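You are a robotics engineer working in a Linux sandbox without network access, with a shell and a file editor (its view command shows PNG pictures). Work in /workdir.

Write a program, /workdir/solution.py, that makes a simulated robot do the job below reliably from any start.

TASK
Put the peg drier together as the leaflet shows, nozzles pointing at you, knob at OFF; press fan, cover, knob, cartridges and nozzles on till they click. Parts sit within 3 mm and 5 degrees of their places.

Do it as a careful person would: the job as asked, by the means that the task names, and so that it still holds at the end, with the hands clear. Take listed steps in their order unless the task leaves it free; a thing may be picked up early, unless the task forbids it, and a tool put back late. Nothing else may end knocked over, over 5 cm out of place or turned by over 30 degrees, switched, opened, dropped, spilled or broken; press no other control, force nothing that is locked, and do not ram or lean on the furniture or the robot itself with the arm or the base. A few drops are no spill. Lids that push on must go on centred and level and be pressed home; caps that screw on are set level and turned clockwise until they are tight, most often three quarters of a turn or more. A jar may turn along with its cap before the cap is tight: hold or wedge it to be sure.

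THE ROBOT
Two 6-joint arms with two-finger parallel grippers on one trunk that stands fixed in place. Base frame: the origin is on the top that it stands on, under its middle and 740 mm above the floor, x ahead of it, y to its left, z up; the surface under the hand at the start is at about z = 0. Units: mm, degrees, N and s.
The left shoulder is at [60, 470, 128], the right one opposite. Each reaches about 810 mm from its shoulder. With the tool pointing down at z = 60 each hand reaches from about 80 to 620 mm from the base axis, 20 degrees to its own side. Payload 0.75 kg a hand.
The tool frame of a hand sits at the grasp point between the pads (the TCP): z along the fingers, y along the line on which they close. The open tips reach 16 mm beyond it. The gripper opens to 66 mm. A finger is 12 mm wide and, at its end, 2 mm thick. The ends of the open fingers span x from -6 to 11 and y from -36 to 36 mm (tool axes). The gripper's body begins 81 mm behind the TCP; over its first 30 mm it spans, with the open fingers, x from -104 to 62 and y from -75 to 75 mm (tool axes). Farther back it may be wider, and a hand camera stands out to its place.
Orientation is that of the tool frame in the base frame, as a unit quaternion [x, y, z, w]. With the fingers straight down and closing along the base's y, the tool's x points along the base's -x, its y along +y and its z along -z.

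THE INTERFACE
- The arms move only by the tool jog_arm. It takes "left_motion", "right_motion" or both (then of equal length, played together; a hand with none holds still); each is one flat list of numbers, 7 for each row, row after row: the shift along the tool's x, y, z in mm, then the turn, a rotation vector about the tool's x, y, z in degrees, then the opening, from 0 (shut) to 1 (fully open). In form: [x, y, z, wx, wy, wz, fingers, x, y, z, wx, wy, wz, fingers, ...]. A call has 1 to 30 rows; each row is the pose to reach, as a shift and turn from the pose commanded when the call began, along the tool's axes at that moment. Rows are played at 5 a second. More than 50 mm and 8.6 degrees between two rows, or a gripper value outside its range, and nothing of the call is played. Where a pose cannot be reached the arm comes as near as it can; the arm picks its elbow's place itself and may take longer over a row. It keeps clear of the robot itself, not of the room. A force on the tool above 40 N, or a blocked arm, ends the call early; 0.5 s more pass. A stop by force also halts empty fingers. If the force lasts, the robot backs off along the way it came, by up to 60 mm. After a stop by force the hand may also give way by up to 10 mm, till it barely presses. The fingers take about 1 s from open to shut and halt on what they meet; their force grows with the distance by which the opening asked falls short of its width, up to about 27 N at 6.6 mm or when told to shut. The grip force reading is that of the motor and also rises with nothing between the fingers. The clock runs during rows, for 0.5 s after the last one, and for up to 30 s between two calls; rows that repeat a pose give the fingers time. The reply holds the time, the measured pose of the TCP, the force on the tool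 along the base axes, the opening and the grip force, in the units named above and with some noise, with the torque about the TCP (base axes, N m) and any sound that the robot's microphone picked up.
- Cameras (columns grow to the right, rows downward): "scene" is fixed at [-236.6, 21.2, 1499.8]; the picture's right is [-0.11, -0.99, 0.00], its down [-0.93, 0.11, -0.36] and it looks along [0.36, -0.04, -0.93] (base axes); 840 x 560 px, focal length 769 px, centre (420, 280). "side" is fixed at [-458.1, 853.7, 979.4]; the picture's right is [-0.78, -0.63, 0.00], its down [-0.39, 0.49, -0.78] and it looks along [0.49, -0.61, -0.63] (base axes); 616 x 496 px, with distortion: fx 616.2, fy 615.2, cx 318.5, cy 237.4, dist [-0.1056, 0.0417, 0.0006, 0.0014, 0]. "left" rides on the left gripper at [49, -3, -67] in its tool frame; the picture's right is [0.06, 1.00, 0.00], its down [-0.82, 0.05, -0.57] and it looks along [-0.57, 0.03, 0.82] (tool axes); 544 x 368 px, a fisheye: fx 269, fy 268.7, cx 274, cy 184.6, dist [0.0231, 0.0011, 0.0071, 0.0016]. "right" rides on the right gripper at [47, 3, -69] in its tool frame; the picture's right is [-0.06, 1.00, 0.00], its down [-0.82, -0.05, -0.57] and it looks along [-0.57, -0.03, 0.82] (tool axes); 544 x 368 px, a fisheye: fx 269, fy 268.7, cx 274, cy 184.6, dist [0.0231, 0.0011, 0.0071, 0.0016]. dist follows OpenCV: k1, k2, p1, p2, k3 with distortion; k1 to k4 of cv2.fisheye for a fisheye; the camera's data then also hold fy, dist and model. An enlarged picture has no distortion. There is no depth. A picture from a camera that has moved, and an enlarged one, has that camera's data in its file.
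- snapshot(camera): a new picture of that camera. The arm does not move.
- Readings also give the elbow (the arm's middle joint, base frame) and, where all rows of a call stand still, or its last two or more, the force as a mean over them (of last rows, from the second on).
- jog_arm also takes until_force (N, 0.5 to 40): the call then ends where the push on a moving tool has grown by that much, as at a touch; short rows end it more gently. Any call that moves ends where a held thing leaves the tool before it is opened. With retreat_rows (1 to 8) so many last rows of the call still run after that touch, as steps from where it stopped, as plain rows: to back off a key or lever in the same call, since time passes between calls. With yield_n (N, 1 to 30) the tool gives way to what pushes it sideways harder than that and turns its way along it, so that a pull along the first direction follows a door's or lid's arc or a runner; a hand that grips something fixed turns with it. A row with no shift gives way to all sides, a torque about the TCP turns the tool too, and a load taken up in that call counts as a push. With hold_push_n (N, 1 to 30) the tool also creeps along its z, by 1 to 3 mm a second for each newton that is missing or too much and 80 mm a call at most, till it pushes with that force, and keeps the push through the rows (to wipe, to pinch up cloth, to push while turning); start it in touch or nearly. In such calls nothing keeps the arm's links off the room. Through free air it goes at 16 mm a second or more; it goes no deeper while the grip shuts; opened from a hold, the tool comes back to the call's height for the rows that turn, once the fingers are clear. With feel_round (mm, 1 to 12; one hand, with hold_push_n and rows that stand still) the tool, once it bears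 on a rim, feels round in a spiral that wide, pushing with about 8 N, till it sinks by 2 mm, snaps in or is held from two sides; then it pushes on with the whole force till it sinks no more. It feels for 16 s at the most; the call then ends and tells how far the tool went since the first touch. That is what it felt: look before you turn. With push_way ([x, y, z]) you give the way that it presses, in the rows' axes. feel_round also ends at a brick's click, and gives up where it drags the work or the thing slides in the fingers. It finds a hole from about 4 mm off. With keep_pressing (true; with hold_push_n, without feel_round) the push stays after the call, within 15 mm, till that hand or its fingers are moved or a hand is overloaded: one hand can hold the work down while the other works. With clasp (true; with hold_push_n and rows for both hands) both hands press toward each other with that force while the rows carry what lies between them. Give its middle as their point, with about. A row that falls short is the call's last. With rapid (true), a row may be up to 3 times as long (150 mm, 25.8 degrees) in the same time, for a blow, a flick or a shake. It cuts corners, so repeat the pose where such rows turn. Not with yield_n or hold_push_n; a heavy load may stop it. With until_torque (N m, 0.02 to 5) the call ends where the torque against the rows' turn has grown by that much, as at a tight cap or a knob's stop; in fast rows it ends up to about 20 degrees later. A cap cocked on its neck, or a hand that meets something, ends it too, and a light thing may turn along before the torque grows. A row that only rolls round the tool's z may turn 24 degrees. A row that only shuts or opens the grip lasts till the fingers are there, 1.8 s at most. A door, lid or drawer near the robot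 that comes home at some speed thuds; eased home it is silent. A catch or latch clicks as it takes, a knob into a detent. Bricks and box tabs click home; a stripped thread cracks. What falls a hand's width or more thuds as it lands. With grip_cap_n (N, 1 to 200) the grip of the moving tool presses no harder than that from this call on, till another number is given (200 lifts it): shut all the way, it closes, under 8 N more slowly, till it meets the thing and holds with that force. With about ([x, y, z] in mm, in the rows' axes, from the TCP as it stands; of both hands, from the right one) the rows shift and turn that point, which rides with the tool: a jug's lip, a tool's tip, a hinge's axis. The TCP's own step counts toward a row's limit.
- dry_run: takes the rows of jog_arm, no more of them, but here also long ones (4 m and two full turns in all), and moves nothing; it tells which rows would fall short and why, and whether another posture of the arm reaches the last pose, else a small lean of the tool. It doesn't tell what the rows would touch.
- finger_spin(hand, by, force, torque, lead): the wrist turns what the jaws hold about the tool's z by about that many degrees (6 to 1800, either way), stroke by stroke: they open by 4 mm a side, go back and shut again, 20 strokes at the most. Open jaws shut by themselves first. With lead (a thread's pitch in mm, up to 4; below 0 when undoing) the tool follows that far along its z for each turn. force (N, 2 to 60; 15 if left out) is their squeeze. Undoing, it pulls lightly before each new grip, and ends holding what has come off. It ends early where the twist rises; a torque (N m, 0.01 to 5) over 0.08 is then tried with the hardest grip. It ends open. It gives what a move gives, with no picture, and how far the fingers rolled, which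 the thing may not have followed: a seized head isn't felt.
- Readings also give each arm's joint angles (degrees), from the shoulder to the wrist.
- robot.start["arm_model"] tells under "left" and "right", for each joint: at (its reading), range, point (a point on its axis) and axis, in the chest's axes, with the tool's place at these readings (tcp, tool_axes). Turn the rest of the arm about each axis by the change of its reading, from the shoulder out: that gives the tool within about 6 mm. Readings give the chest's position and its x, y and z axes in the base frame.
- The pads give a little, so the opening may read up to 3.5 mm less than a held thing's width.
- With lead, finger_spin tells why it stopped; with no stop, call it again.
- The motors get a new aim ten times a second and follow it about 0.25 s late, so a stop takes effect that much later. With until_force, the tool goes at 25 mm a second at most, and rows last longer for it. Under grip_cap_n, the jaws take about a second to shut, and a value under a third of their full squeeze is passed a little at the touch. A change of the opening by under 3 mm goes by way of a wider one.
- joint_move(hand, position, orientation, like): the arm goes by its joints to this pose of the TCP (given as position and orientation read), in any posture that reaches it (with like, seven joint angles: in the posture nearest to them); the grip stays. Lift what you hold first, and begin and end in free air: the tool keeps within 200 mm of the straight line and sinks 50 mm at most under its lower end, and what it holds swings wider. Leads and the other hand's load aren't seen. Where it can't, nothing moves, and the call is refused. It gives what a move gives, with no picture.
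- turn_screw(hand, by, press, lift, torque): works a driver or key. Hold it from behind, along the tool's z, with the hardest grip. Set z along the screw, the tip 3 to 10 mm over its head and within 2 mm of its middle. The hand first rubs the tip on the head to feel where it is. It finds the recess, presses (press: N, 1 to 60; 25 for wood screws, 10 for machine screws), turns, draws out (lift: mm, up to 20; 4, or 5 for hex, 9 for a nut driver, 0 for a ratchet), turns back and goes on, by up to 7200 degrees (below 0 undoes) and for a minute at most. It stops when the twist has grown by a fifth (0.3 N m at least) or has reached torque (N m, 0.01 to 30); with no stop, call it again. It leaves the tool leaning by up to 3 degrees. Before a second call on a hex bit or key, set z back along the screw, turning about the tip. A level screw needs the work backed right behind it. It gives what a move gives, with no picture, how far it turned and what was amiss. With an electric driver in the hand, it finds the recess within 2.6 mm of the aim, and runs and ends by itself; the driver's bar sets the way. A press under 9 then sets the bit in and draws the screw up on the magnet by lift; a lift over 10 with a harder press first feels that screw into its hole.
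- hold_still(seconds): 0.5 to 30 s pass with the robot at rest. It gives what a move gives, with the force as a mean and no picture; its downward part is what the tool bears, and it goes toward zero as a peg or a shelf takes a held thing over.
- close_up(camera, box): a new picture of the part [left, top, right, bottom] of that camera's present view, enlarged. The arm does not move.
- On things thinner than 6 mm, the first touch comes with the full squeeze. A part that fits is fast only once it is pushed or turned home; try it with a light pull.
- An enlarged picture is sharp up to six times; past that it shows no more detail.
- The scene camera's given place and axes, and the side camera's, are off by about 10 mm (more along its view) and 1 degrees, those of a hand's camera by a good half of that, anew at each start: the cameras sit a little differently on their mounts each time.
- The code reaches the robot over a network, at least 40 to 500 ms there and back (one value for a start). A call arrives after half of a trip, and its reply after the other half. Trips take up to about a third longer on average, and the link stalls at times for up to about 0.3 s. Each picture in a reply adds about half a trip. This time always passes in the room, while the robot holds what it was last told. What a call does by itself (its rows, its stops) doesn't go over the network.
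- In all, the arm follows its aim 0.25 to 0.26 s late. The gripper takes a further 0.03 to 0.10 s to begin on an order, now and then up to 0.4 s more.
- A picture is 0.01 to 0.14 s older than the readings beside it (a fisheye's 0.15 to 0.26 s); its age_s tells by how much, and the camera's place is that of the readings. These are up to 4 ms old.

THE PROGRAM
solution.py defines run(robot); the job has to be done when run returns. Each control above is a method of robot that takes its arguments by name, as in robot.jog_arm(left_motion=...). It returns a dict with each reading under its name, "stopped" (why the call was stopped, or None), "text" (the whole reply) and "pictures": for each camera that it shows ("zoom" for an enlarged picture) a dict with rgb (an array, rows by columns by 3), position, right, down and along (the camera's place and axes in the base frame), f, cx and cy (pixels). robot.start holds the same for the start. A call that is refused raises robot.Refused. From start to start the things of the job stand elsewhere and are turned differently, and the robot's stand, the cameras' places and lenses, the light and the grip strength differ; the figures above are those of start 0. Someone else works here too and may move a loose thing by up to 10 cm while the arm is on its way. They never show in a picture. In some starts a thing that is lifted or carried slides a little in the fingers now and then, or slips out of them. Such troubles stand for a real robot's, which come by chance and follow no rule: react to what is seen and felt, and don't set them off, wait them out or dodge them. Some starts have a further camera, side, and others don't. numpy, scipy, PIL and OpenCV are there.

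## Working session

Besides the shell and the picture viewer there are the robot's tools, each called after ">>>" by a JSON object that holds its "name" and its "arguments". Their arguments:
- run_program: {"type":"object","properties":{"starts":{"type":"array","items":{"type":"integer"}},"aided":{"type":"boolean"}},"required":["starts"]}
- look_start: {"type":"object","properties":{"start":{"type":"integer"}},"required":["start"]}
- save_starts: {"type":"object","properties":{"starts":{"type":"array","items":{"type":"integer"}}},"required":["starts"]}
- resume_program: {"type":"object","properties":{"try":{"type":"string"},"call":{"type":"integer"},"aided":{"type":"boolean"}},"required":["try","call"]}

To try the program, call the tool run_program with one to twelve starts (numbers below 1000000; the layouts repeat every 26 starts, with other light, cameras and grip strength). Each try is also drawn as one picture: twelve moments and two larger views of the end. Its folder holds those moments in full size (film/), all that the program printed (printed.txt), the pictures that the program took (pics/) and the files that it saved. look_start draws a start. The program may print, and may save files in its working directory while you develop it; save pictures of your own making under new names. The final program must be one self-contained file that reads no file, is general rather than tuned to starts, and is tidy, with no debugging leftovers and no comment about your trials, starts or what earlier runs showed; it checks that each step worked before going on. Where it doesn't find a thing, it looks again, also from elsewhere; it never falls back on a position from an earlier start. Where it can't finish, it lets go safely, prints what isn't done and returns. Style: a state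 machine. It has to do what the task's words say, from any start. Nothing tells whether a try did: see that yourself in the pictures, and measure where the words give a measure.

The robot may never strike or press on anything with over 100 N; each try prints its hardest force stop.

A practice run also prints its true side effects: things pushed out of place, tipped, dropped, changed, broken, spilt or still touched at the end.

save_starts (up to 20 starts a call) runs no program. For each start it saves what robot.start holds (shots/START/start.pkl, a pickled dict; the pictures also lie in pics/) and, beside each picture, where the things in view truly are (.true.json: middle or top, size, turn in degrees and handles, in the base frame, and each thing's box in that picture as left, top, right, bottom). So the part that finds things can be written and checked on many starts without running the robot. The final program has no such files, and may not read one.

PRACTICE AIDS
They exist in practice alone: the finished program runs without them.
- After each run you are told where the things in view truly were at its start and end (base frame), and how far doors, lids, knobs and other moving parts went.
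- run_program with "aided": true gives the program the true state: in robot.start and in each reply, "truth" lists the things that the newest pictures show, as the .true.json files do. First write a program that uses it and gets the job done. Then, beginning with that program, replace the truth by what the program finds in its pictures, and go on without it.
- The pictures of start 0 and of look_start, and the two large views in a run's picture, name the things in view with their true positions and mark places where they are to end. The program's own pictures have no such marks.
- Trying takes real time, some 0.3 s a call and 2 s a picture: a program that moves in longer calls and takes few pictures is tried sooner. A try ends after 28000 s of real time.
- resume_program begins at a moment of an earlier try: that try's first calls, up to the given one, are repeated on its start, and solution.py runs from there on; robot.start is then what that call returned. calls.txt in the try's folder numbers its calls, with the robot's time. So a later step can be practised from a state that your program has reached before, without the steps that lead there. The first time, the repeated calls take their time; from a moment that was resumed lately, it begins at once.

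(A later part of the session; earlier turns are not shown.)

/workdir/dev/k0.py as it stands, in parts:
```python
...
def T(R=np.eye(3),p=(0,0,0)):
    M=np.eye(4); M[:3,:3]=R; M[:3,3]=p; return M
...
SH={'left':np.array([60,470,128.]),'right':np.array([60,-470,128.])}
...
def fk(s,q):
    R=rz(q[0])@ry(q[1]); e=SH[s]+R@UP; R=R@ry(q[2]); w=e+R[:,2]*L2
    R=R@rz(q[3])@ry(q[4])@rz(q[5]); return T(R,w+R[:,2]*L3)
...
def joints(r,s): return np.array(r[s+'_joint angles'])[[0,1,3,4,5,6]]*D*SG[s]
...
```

View /workdir/v/a.png

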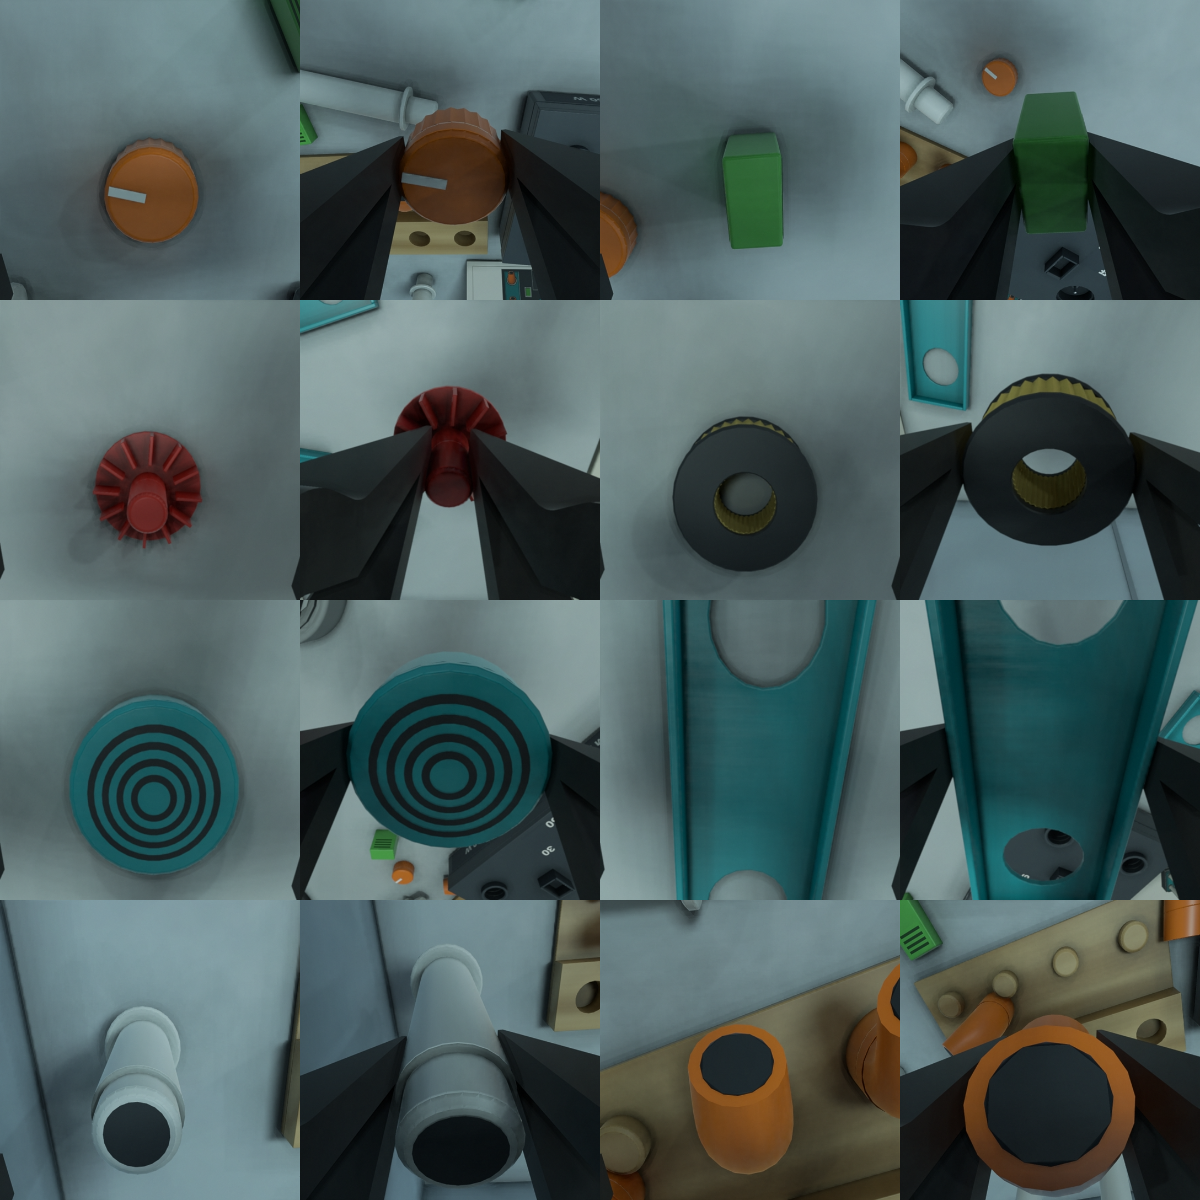

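View /workdir/v/b.png

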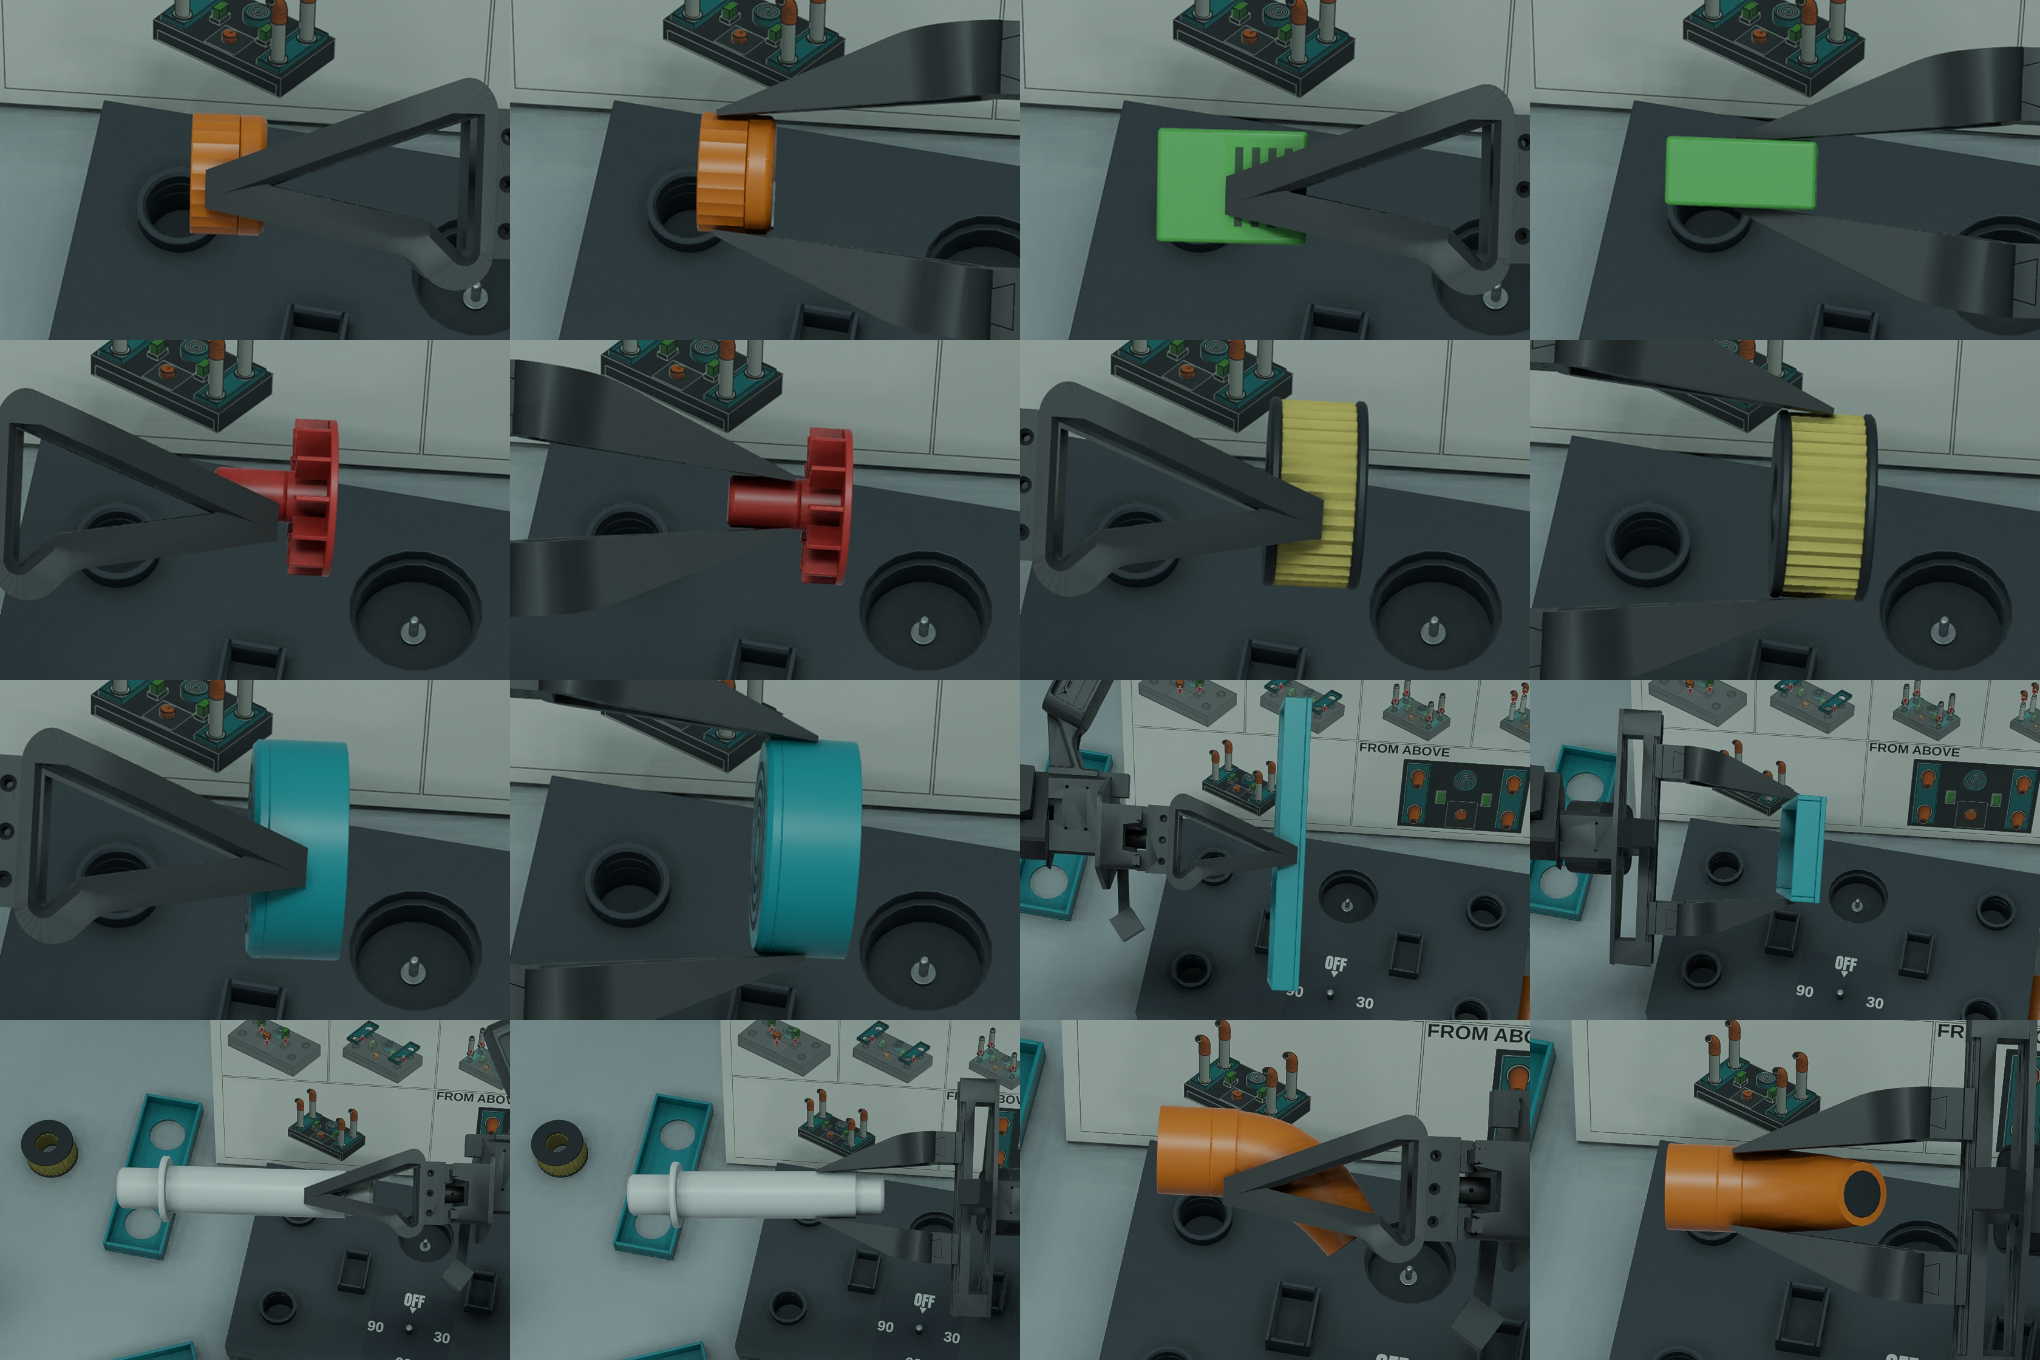

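```bash
cd /workdir; df -h . | tail -1; du -sh runs shots; python - <<'E'
import sys; sys.path.insert(0,'dev')
from k0 import *
import json
np.set_printoptions(linewidth=200,suppress=True,precision=1)
for n in range(26):
    s=pickle.load(open(f'shots/{n}/start.pkl','rb'))
    th=json.load(open(f'shots/{n}/pics/000_scene.true.json'))['things']
    b=[t for t in th if 'base' in t['name']][0]
    e=[np.linalg.norm(fk(h,joints(s,h))[:3,3]-s[h+'_position']) for h in SH]
    p=s['pictures']['scene']
    print(n,np.round(e,1),b['centre'],b['yaw'],np.round(p['position']),round(p['f']),p.get('model'),p['rgb'].shape[:2],np.round(s['left_position']),np.round(s['right_position']),[ (h,s['pictures'][h].get('model'),s['pictures'][h]['rgb'].shape[:2]) for h in SH if s['pictures'][h].get('model')!='fisheye' or s['pictures'][h]['rgb'].shape[0]!=368])
L=pickle.load(open('runs/007_start2/log.pkl','rb'))
k=0
for n,a,r in L:
    if n=='close_up' and k<5:
        p=r['pictures']['zoom']; print(a,p['f'],p['cx'],p['cy'],p.keys() if k==0 else ''); k+=1
print(L[3][2]['text'])
E
```

```text
/dev/vda        252G  2.0G   80G   3% /
409M	runs
126M	shots
0 [0.8 0.1] [405.0, -47.0, 38.0] -96.0 [-237.   21. 1500.] 769 None (560, 840) [349.  50. 236.] [ 269. -229.  333.] []
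1 [0.3 0.3] [407.0, -17.0, 38.0] 83.0 [ 217.  215. 1565.] 631 None (560, 840) [333. 115. 238.] [ 318. -152.  287.] []
2 [0.3 0.4] [402.0, -58.0, 38.0] -97.0 [ -94.  -37. 1140.] 641 None (560, 840) [397. 470. 270.] [ 352. -376.  276.] []
3 [0.4 0.5] [407.0, -32.0, 38.0] -93.0 [ 244. -360. 1474.] 664 None (560, 840) [288.  10. 236.] [ 316. -273.  290.] []
4 [0.6 0.6] [241.0, 7.0, 38.0] -6.0 [  32.  183. 1144.] 470 None (560, 840) [340.  94. 238.] [ 396. -469.  234.] []
5 [0.4 0.2] [268.0, -17.0, 38.0] -91.0 [  90.  -88. 1243.] 704 None (560, 840) [286.  32. 237.] [ 310. -281.  289.] []
6 [0.4 0.6] [354.0, 24.0, 38.0] -86.0 [ -28.   94. 1179.] 535 None (560, 840) [348.  57. 236.] [ 348. -231.  237.] []
7 [0.6 0.4] [312.0, 4.0, 38.0] -92.0 [ 113.   95. 1517.] 706 None (560, 840) [343.  83. 262.] [ 303. -181.  238.] []
8 [0.5 0.3] [361.0, 0.0, 38.0] -88.0 [-137. -261. 1205.] 641 None (560, 840) [397. 470. 275.] [ 363. -297.  280.] []
9 [0.2 0.5] [296.0, -106.0, 38.0] -174.0 [ -45.  161. 1138.] 537 None (560, 840) [300. 470. 325.] [ 284. -306.  332.] []
10 [0.5 0.3] [272.0, -45.0, 38.0] 179.0 [  -2. -199. 1145.] 741 None (560, 840) [350.  51. 237.] [ 310. -280.  324.] []
11 [0.5 0.3] [423.0, -64.0, 38.0] -90.0 [   3. -143. 1140.] 769 None (560, 840) [288.   4. 235.] [ 396. -470.  228.] []
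12 [0.5 0.5] [391.0, -33.0, 38.0] -92.0 [ -89. -285. 1468.] 769 None (560, 840) [273.  95. 283.] [ 315. -159.  237.] []
13 [0.4 0.5] [345.0, 34.0, 38.0] -88.0 [  -1.  -21. 1189.] 621 None (560, 840) [346.  64. 235.] [ 353. -222.  238.] []
14 [0.4 0.5] [196.0, -26.0, 38.0] -99.0 [  20. -180. 1147.] 509 None (560, 840) [287.  31. 237.] [ 396. -471.  234.] []
15 [0.2 0.5] [401.0, -48.0, 38.0] -85.0 [ -28.  109. 1132.] 600 None (560, 840) [396. 469. 284.] [ 349. -462.  290.] []
16 [0.7 0.7] [395.0, -8.0, 38.0] -88.0 [-74. -12. 653.] 378 None (560, 840) [350.  42. 236.] [ 239. -162.  292.] []
17 [0.4 0.6] [329.0, -16.0, 38.0] 4.0 [ -42.  100. 1116.] 483 None (560, 840) [283.  54. 263.] [ 305. -177.  298.] []
18 [0.2 0.4] [390.0, 31.0, 38.0] 103.0 [  54.  182. 1153.] 506 None (560, 840) [289.   7. 237.] [ 285. -307.  318.] []
19 [0.5 0.5] [344.0, 8.0, 38.0] -93.0 [-78.   2. 646.] 338 None (560, 840) [268. 108. 285.] [ 301. -184.  292.] []
20 [0.4 0.4] [328.0, -65.0, 38.0] -178.0 [  18.   96. 1140.] 448 None (560, 840) [349.  52. 237.] [ 396. -470.  232.] []
21 [0.5 0.5] [223.0, -6.0, 38.0] -91.0 [-122.   86. 1110.] 586 None (560, 840) [396. 471. 278.] [ 262. -326.  284.] []
22 [0.4 0.6] [284.0, -40.0, 38.0] -90.0 [  56.   72. 1155.] 521 None (560, 840) [288.  14. 236.] [ 271. -228.  310.] []
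23 [0.2 0.3] [359.0, -48.0, 38.0] -90.0 [-103.  -99. 1240.] 712 None (560, 840) [288.  12. 236.] [ 301. -290.  339.] []
24 [0.2 0.3] [325.0, 79.0, 38.0] -1.0 [ 230.  135. 1297.] 495 None (560, 840) [309. 172. 238.] [279. -73. 286.] []
25 [0.4 0.4] [419.0, -42.0, 38.0] -91.0 [ -59.  104. 1170.] 550 None (560, 840) [349.  53. 236.] [ 294. -195.  304.] []
{'camera': 'right', 'box': [194, 0, 354, 160]} 732.1 271.8 611.0 dict_keys(['position', 'right', 'down', 'along', 'f', 'cx', 'cy', 'age_s', 'rgb'])
{'camera': 'right', 'box': [154, 30, 394, 270]} 507.8 271.8 358.1 
{'camera': 'scene', 'box': [361, 143, 432, 214]} 5057.9 605.4 1080.6 
{'camera': 'scene', 'box': [356, 48, 623, 316]} 1340.0 274.8 484.8 
{'camera': 'scene', 'box': [361, 143, 432, 214]} 5057.9 605.4 1080.6 
time_s: 3.3
left_position: [333.1, 375.7, 274.4]
left_orientation: [0.0, 1.0, 0.003, -0.008]
left_ft_force: [8.3, -2.5, 2.5]
left_ft_torque: [0.0, -0.3, 0.0]
left_opening: 66.1
left_gripper_force: 0.1
left_joint angles: [19.0, -12.2, 0.0, 94.5, 0.1, 98.7, 18.9]
left_elbow: [54.9, 472.8, 434.3]
right_position: [244.7, -264.5, 228.3]
right_orientation: [-0.001, 1.0, -0.004, -0.004]
right_ft_force: [1.3, 3.1, 5.5]
right_ft_torque: [-0.26, 0.15, 0.04]
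right_opening: 65.8
right_gripper_force: 0.0
right_joint angles: [48.0, -15.2, 0.0, 106.2, 0.2, 89.7, 47.8]
right_elbow: [44.6, -484.5, 433.9]
right joints allow a turn about the tool's z of: [120.0, -220.0]
chest position: [0.1, 0.1, 127.7]
chest axes: [[1.0, 0.0, 0.0], [0.0, 1.0, 0.0], [0.0, 0.0, 1.0]]
```

View /workdir/v/m18.png

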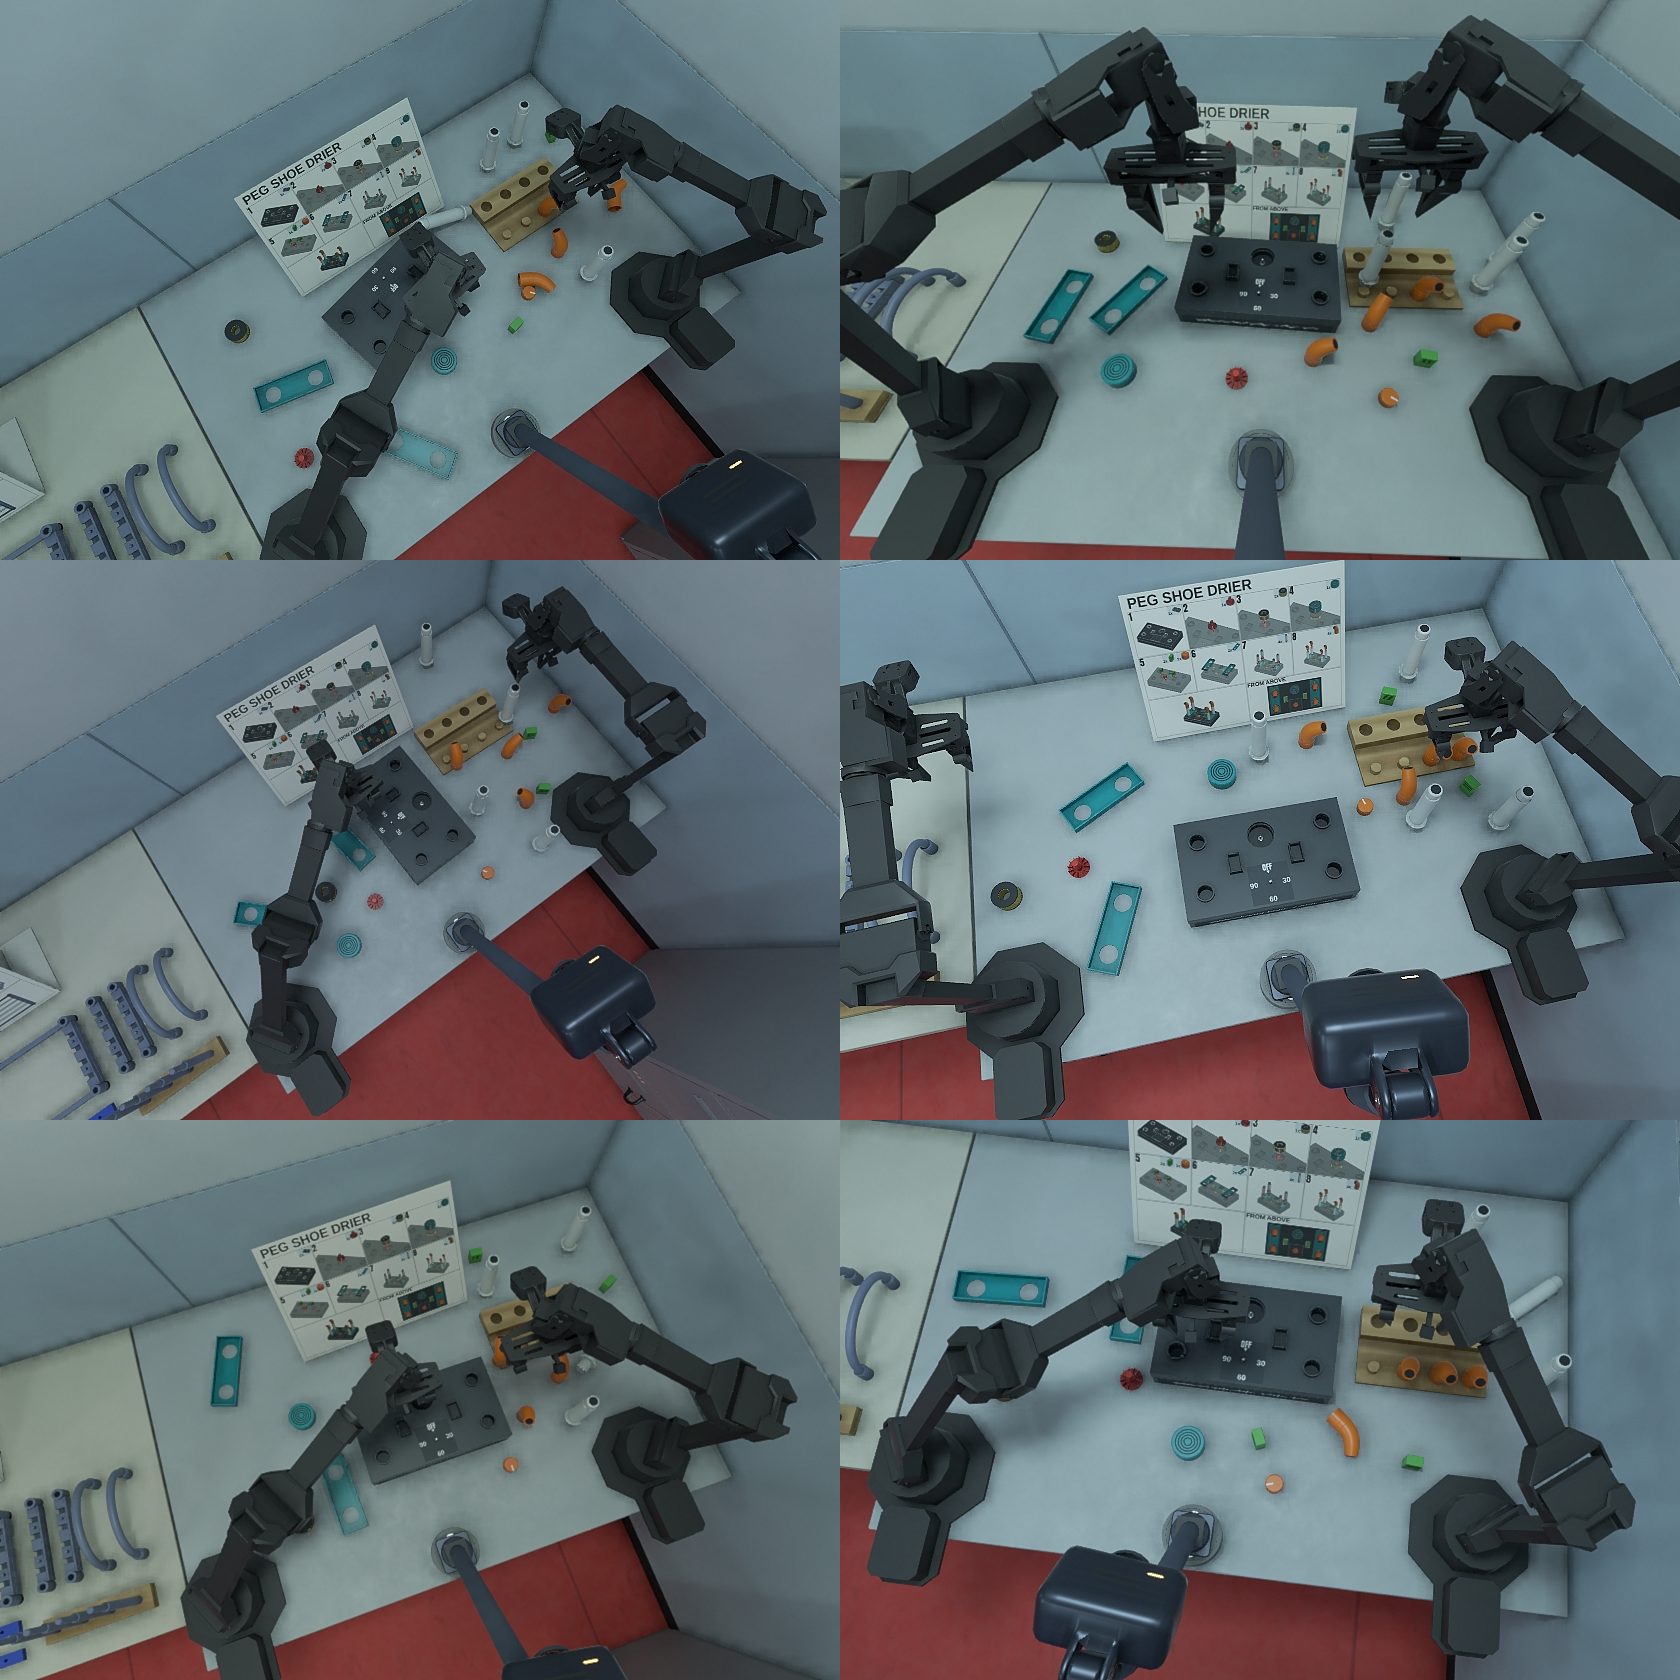

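```bash
mkdir -p /workdir/src; cd /workdir; cat > src/a_geometry.py <<'E'
"""Assembles the peg shoe drier with two soft arms, guided by the cameras.

The arms are first calibrated against the drier's base. Each part is then found by fitting its shape
to the edges in pictures, picked up, measured again in the hand, lined up with its seat, pressed home
and checked. Units are mm, degrees and N; a pose is a 4 x 4 matrix in the robot's base frame.
"""
from dataclasses import dataclass, field
from enum import Enum, auto
from itertools import product

import cv2
import numpy as np
from scipy.optimize import least_squares
from scipy.sparse.csgraph import dijkstra
from scipy.spatial import ConvexHull
from scipy.spatial.transform import Rotation


# ---------------------------------------------------------------- poses and convex bodies

X, Y, Z = 0, 1, 2
inv = np.linalg.inv


def norm(vectors):
    return np.linalg.norm(vectors, axis=-1)


def unit(vectors):
    return vectors / (norm(vectors)[..., None] + 1e-12)


def wrap(degrees, period=360):
    return (degrees + period / 2) % period - period / 2


def shift(x=0.0, y=0.0, z=0.0):
    pose = np.tile(np.eye(4), np.broadcast(x, y, z).shape + (1, 1))
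    pose[..., X, 3], pose[..., Y, 3], pose[..., Z, 3] = x, y, z
    return pose


def turn(axis, degrees):
    angle = np.radians(degrees)
    pose = np.tile(np.eye(4), np.shape(angle) + (1, 1))
    i, j = (axis + 1) % 3, (axis + 2) % 3
    pose[..., i, i] = pose[..., j, j] = np.cos(angle)
    pose[..., j, i], pose[..., i, j] = np.sin(angle), -np.sin(angle)
    return pose


def pose_of(motion):
    """The pose for a shift and a rotation vector, given as six numbers."""
    motion = np.asarray(motion, float)
    pose = shift(*motion.T[:3])
    pose[..., :3, :3] = Rotation.from_rotvec(motion[..., 3:], degrees=True).as_matrix()
    return pose


def motion_of(pose):
    spin = Rotation.from_matrix(pose[..., :3, :3]).as_rotvec(degrees=True)
    return np.concatenate([pose[..., :3, 3], spin], -1)


def carry(pose, points):
    return np.asarray(points) @ np.swapaxes(pose[..., :3, :3], -1, -2) + pose[..., None, :3, 3]


def place_of(pose):
    return pose[..., :3, 3]


def yaw_of(pose):
    return np.degrees(np.arctan2(pose[..., Y, X], pose[..., X, X]))


def tilt_of(pose):
    return np.degrees(np.arccos(np.clip(pose[..., Z, Z], -1, 1)))


def level(pose, height):
    """The pose set upright at the given height."""
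    return shift(pose[X, 3], pose[Y, 3], height) @ turn(Z, yaw_of(pose))


class Solid:
    """A convex body, kept as its corners and its bounding planes."""

    def __init__(self, corners, planes=None):
        self.corners = np.asarray(corners, float)
        if planes is None:
            planes = np.unique(ConvexHull(self.corners).equations.round(4), axis=0)
        self.planes = planes
        self.low, self.high = self.corners.min(0), self.corners.max(0)

    def at(self, pose):
        return Solid(carry(pose, self.corners), self.planes @ inv(pose))

    def heights(self, points):
        """How far the points lie outside each of the planes."""
        return points @ self.planes[:, :3].T + self.planes[:, 3]

    def hides(self, eye, points, margin):
        """Which points lie behind this body, grown by the margin, as seen from the eye."""
        start, end = self.heights(eye) - margin, self.heights(points) - margin
        crossing = start / (start - end + 1e-12)
        enter = np.where(start > 0, np.where(end < 0, crossing, np.inf), 0).max(1)
        leave = np.where((start <= 0) & (end > 0), crossing, 1).min(1)
        return enter < leave

    def beads(self):
        """Balls (x, y, z, radius) that fill the body's bounding box."""
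        radius = (self.high - self.low).min() / 2
        counts = np.ceil((self.high - self.low - 2 * radius) / (1.3 * radius) + 0.8).astype(int)
        rows = [np.linspace(a + radius, b - radius, n) for a, b, n in zip(self.low, self.high, counts)]
        return np.array([(*centre, 1.25 * radius) for centre in product(*rows)])


def block(xs, ys, zs):
    return Solid(list(product(xs, ys, zs)))


def ring(radius, height=0.0, count=36):
    angle = (np.arange(count) + 0.3) * 2 * np.pi / count
    return np.stack([radius * np.cos(angle), radius * np.sin(angle), np.full(count, float(height))], 1)


def lathe(*profile):
    """The round body through the given (radius, height) pairs."""
    return Solid(np.vstack([ring(radius, height) for radius, height in profile]))


def clearance(centres, radii, solids, limit):
    """The least gap between each set of balls (..., n, 3) and the solids, up to the limit."""
    points = centres.reshape(-1, 3)
    radii = np.broadcast_to(radii, centres.shape[:-1]).ravel()
    gaps = np.full(len(points), float(limit))
    reach = limit + radii.max()
    low, high = points.min(0) - reach, points.max(0) + reach
    for solid in solids:
        if (solid.high > low).all() and (solid.low < high).all():
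            beyond = np.maximum(solid.low - points, points - solid.high)
            beyond = np.maximum(np.maximum(beyond[:, X], beyond[:, Y]), beyond[:, Z])
            near = np.flatnonzero(beyond - radii < gaps)
            distance = np.maximum(solid.heights(points[near]).max(1), beyond[near])
            gaps[near] = np.minimum(gaps[near], distance - radii[near])
    return gaps.reshape(centres.shape[:-1]).min(-1)
E
python - <<'E'
import cv2,numpy as np,pickle
# colours of the parts and of the table in a few pictures
P={'knob':('knob_top',(290,380)),'knob side':('knob_held',(290,215)),'noz':('noz_top',(260,420)),'noz side':('noz_held',(290,235)),'wood':('noz_top',(100,380)),'cart':('cart_top',(280,360)),'cart side':('cart_held',(275,220)),'fan':('fan_top',(268,385)),'fan2':('fan_top',(230,290)),'cover':('cover_top',(280,358)),'tray':('tray_top',(290,340)),'pleat':('filter_held',(270,155)),'black':('filter_top',(260,270)),'table':('filter_top',(100,100)),'tableR':('tube_top',(330,100)),'deck':('knob_0',(150,400)),'tube':('tube_top',(255,270))}
for k,(n,(x,y)) in P.items():
    im=cv2.imread(f'runs/007_start2/{n}.png')[...,::-1]; print(k,im[y-4:y+5,x-4:x+5].mean((0,1)).round(),im[y-4:y+5,x-4:x+5].std((0,1)).round(1))
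for n in range(0,26,2):
    s=pickle.load(open(f'shots/{n}/start.pkl','rb')); o=[]
    for c in ('scene','left','right'):
        a=s['pictures'][c]['rgb'].reshape(-1,3).astype(float); g=a.mean(1); o.append(np.median(a[(g>np.percentile(g,60))&(g<np.percentile(g,90))],0).round())
    print(n,*o)
L=pickle.load(open('runs/007_start2/log.pkl','rb'))
print([(i,a['camera']) for i,(n,a,r) in enumerate(L) if n=='close_up'])
E
cat runs/007_start2/solution.py | head -70
```

```text
knob [107.  67.  34.] [1.1 0.9 0.9]
knob side [96. 70. 52.] [1.2 0.8 0.9]
noz [118.  71.  30.] [1.8 1.  0.9]
noz side [141.  84.  32.] [1.3 0.9 1. ]
wood [80. 78. 57.] [1.3 1.7 1.5]
cart [ 45. 100.  51.] [0.8 1.1 0.8]
cart side [45. 83. 56.] [0.9 0.9 1. ]
fan [102.  40.  37.] [0.9 1.  0.8]
fan2 [80. 42. 40.] [16.5  4.8  4.4]
cover [26. 87. 92.] [0.7 0.8 0.8]
tray [31. 85. 89.] [0.8 0.9 1.1]
pleat [96. 96. 50.] [2.9 2.7 1.7]
black [41. 50. 52.] [0.7 0.7 0.9]
table [122. 143. 142.] [0.8 0.8 0.8]
tableR [129. 157. 164.] [0.8 0.9 1. ]
deck [45. 58. 61.] [0.8 0.8 0.8]
tube [126. 152. 155.] [1.7 1.5 1.2]
0 [128. 150. 154.] [115. 133. 136.] [103. 120. 123.]
2 [105. 124. 123.] [128. 148. 146.] [ 87. 112. 120.]
4 [102. 126. 134.] [133. 154. 157.] [ 98. 113. 122.]
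6 [141. 162. 159.] [135. 151. 156.] [110. 125. 127.]
8 [ 97. 111. 116.] [115. 143. 155.] [105. 125. 144.]
10 [137. 154. 152.] [137. 152. 148.] [113. 138. 143.]
12 [118. 140. 143.] [129. 149. 149.] [106. 141. 155.]
14 [124. 144. 152.] [136. 159. 167.] [111. 132. 140.]
16 [119. 150. 161.] [ 99. 115. 123.] [103. 117. 123.]
18 [116. 141. 145.] [113. 134. 137.] [105. 120. 122.]
20 [113. 129. 138.] [134. 158. 163.] [ 84. 100. 108.]
22 [120. 137. 136.] [108. 131. 137.] [ 98. 123. 129.]
24 [137. 153. 159.] [124. 145. 152.] [124. 140. 147.]
[(8, 'right'), (14, 'right'), (17, 'scene'), (18, 'scene'), (21, 'scene'), (22, 'scene'), (39, 'right'), (44, 'right'), (47, 'scene'), (50, 'scene'), (65, 'right'), (71, 'right'), (74, 'scene'), (77, 'scene'), (94, 'left'), (100, 'left'), (103, 'scene'), (106, 'scene'), (123, 'left'), (129, 'left'), (132, 'scene'), (135, 'scene'), (152, 'left'), (158, 'left'), (161, 'scene'), (164, 'scene'), (181, 'left'), (187, 'left'), (190, 'scene'), (193, 'scene'), (210, 'right'), (216, 'right'), (219, 'scene'), (222, 'scene')]
import sys; sys.path.insert(0,'/workdir/dev')
from k0 import *
def run(robot):
    b=Bot(robot); st=robot.start; cam=st['pictures']['scene']['position']
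    park={h:T(DOWN,[330,SH[h][1]*0.8,280]) for h in SH}
    for h in SH: b.jm(h,park[h])
    def sv(n,p): cv2.imwrite(n+'.png',p['rgb'][:,:,::-1])
    def show(h,name,half,ahead):
        sg=1 if h=='left' else -1
        P=np.array([300,0,420.]); v=cam-P; v/=np.linalg.norm(v)
        z=np.array([0,-sg,0.]); z-=v*(z@v); z/=np.linalg.norm(z)
        for k,(zz,xx) in enumerate([(z,np.cross(z,v)*sg),(z,v),(z*.42+v*.9,None),(z*.77+v*.64,None)]):
            zz=zz/np.linalg.norm(zz)
            if xx is None: xx=v-zz*(v@zz); xx/=np.linalg.norm(xx)
            for flip in (1,-1):
                M=T(np.stack([xx*flip,np.cross(zz,xx*flip),zz],1),P); 
                qs=[q for q in (ik(h,M),ik(h,M,True)) if q is not None and (q>LO).all() and (q<HI).all() and abs(q[3])<2]
                if qs: break
            q=qs[0]-OFF2[h]
            try: b.jm(h,fk(h,q))
            except robot.Refused as e: print(e); continue
            b.call('hold_still',seconds=.5)
            sv(f'{name}_{k}',zoom_at(b,'scene',P+zz*ahead,half))
            if name=='knob' and k<2: sv(f'grip_{k}',zoom_at(b,'scene',P-zz*110,170))
        b.call('joint_move',hand=h,position=list(park[h][:3,3]),orientation=[0,1,0,0],like=list(st[h+'_joint angles'])); b.cmd[h]=park[h].copy()
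    def one(h,name,x,y,z,yaw,half=45,ahead=8):
        R=rz(yaw*D)@DOWN
        b.line(h,T(R,[x,y,230]),op=1)
        goto(b,h,T(R,[x,y,z+70]))
        b.call('snapshot',camera=h); sv(name+'_top',b.call('close_up',camera=h,box=[194,0,354,160])['pictures']['zoom'])
        r=goto(b,h,T(R,[x,y,z])); print(name,totrue(h,pose(r,h))[:3,3].round(1),r[h+'_ft_force'])
        r=b.line(h,b.cmd[h],op=0,hold=5); print(r[h+'_opening'],r[h+'_gripper_force'])
        r=b.line(h,T(R,[x,y,250])); print(r[h+'_opening'],r[h+'_gripper_force'])
        sv(name+'_held',b.call('close_up',camera=h,box=[154,30,394,270])['pictures']['zoom'])
        show(h,name,half,ahead)
        b.line(h,T(R,[x,y,230])); goto(b,h,T(R,[x,y,z+30])); goto(b,h,T(R,[x,y,z+1])); b.line(h,b.cmd[h],op=1,hold=5); b.line(h,T(R,[x,y,260])); b.line(h,park[h])
    try:
        one('right','knob',244,-264,22,0)
        one('right','cart',195,-214,36,-59+90)
        one('right','noz',370,-332,50,-15,65,0)
        one('left','fan',334,372,32,0)
        one('left','filter',546,307,28,0)
        one('left','cover',145,22,26,-60)
        one('left','tray',298,223,20,-72,100)
        one('right','tube',433,-575,135,0,105,55)
    finally: b.save()
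```

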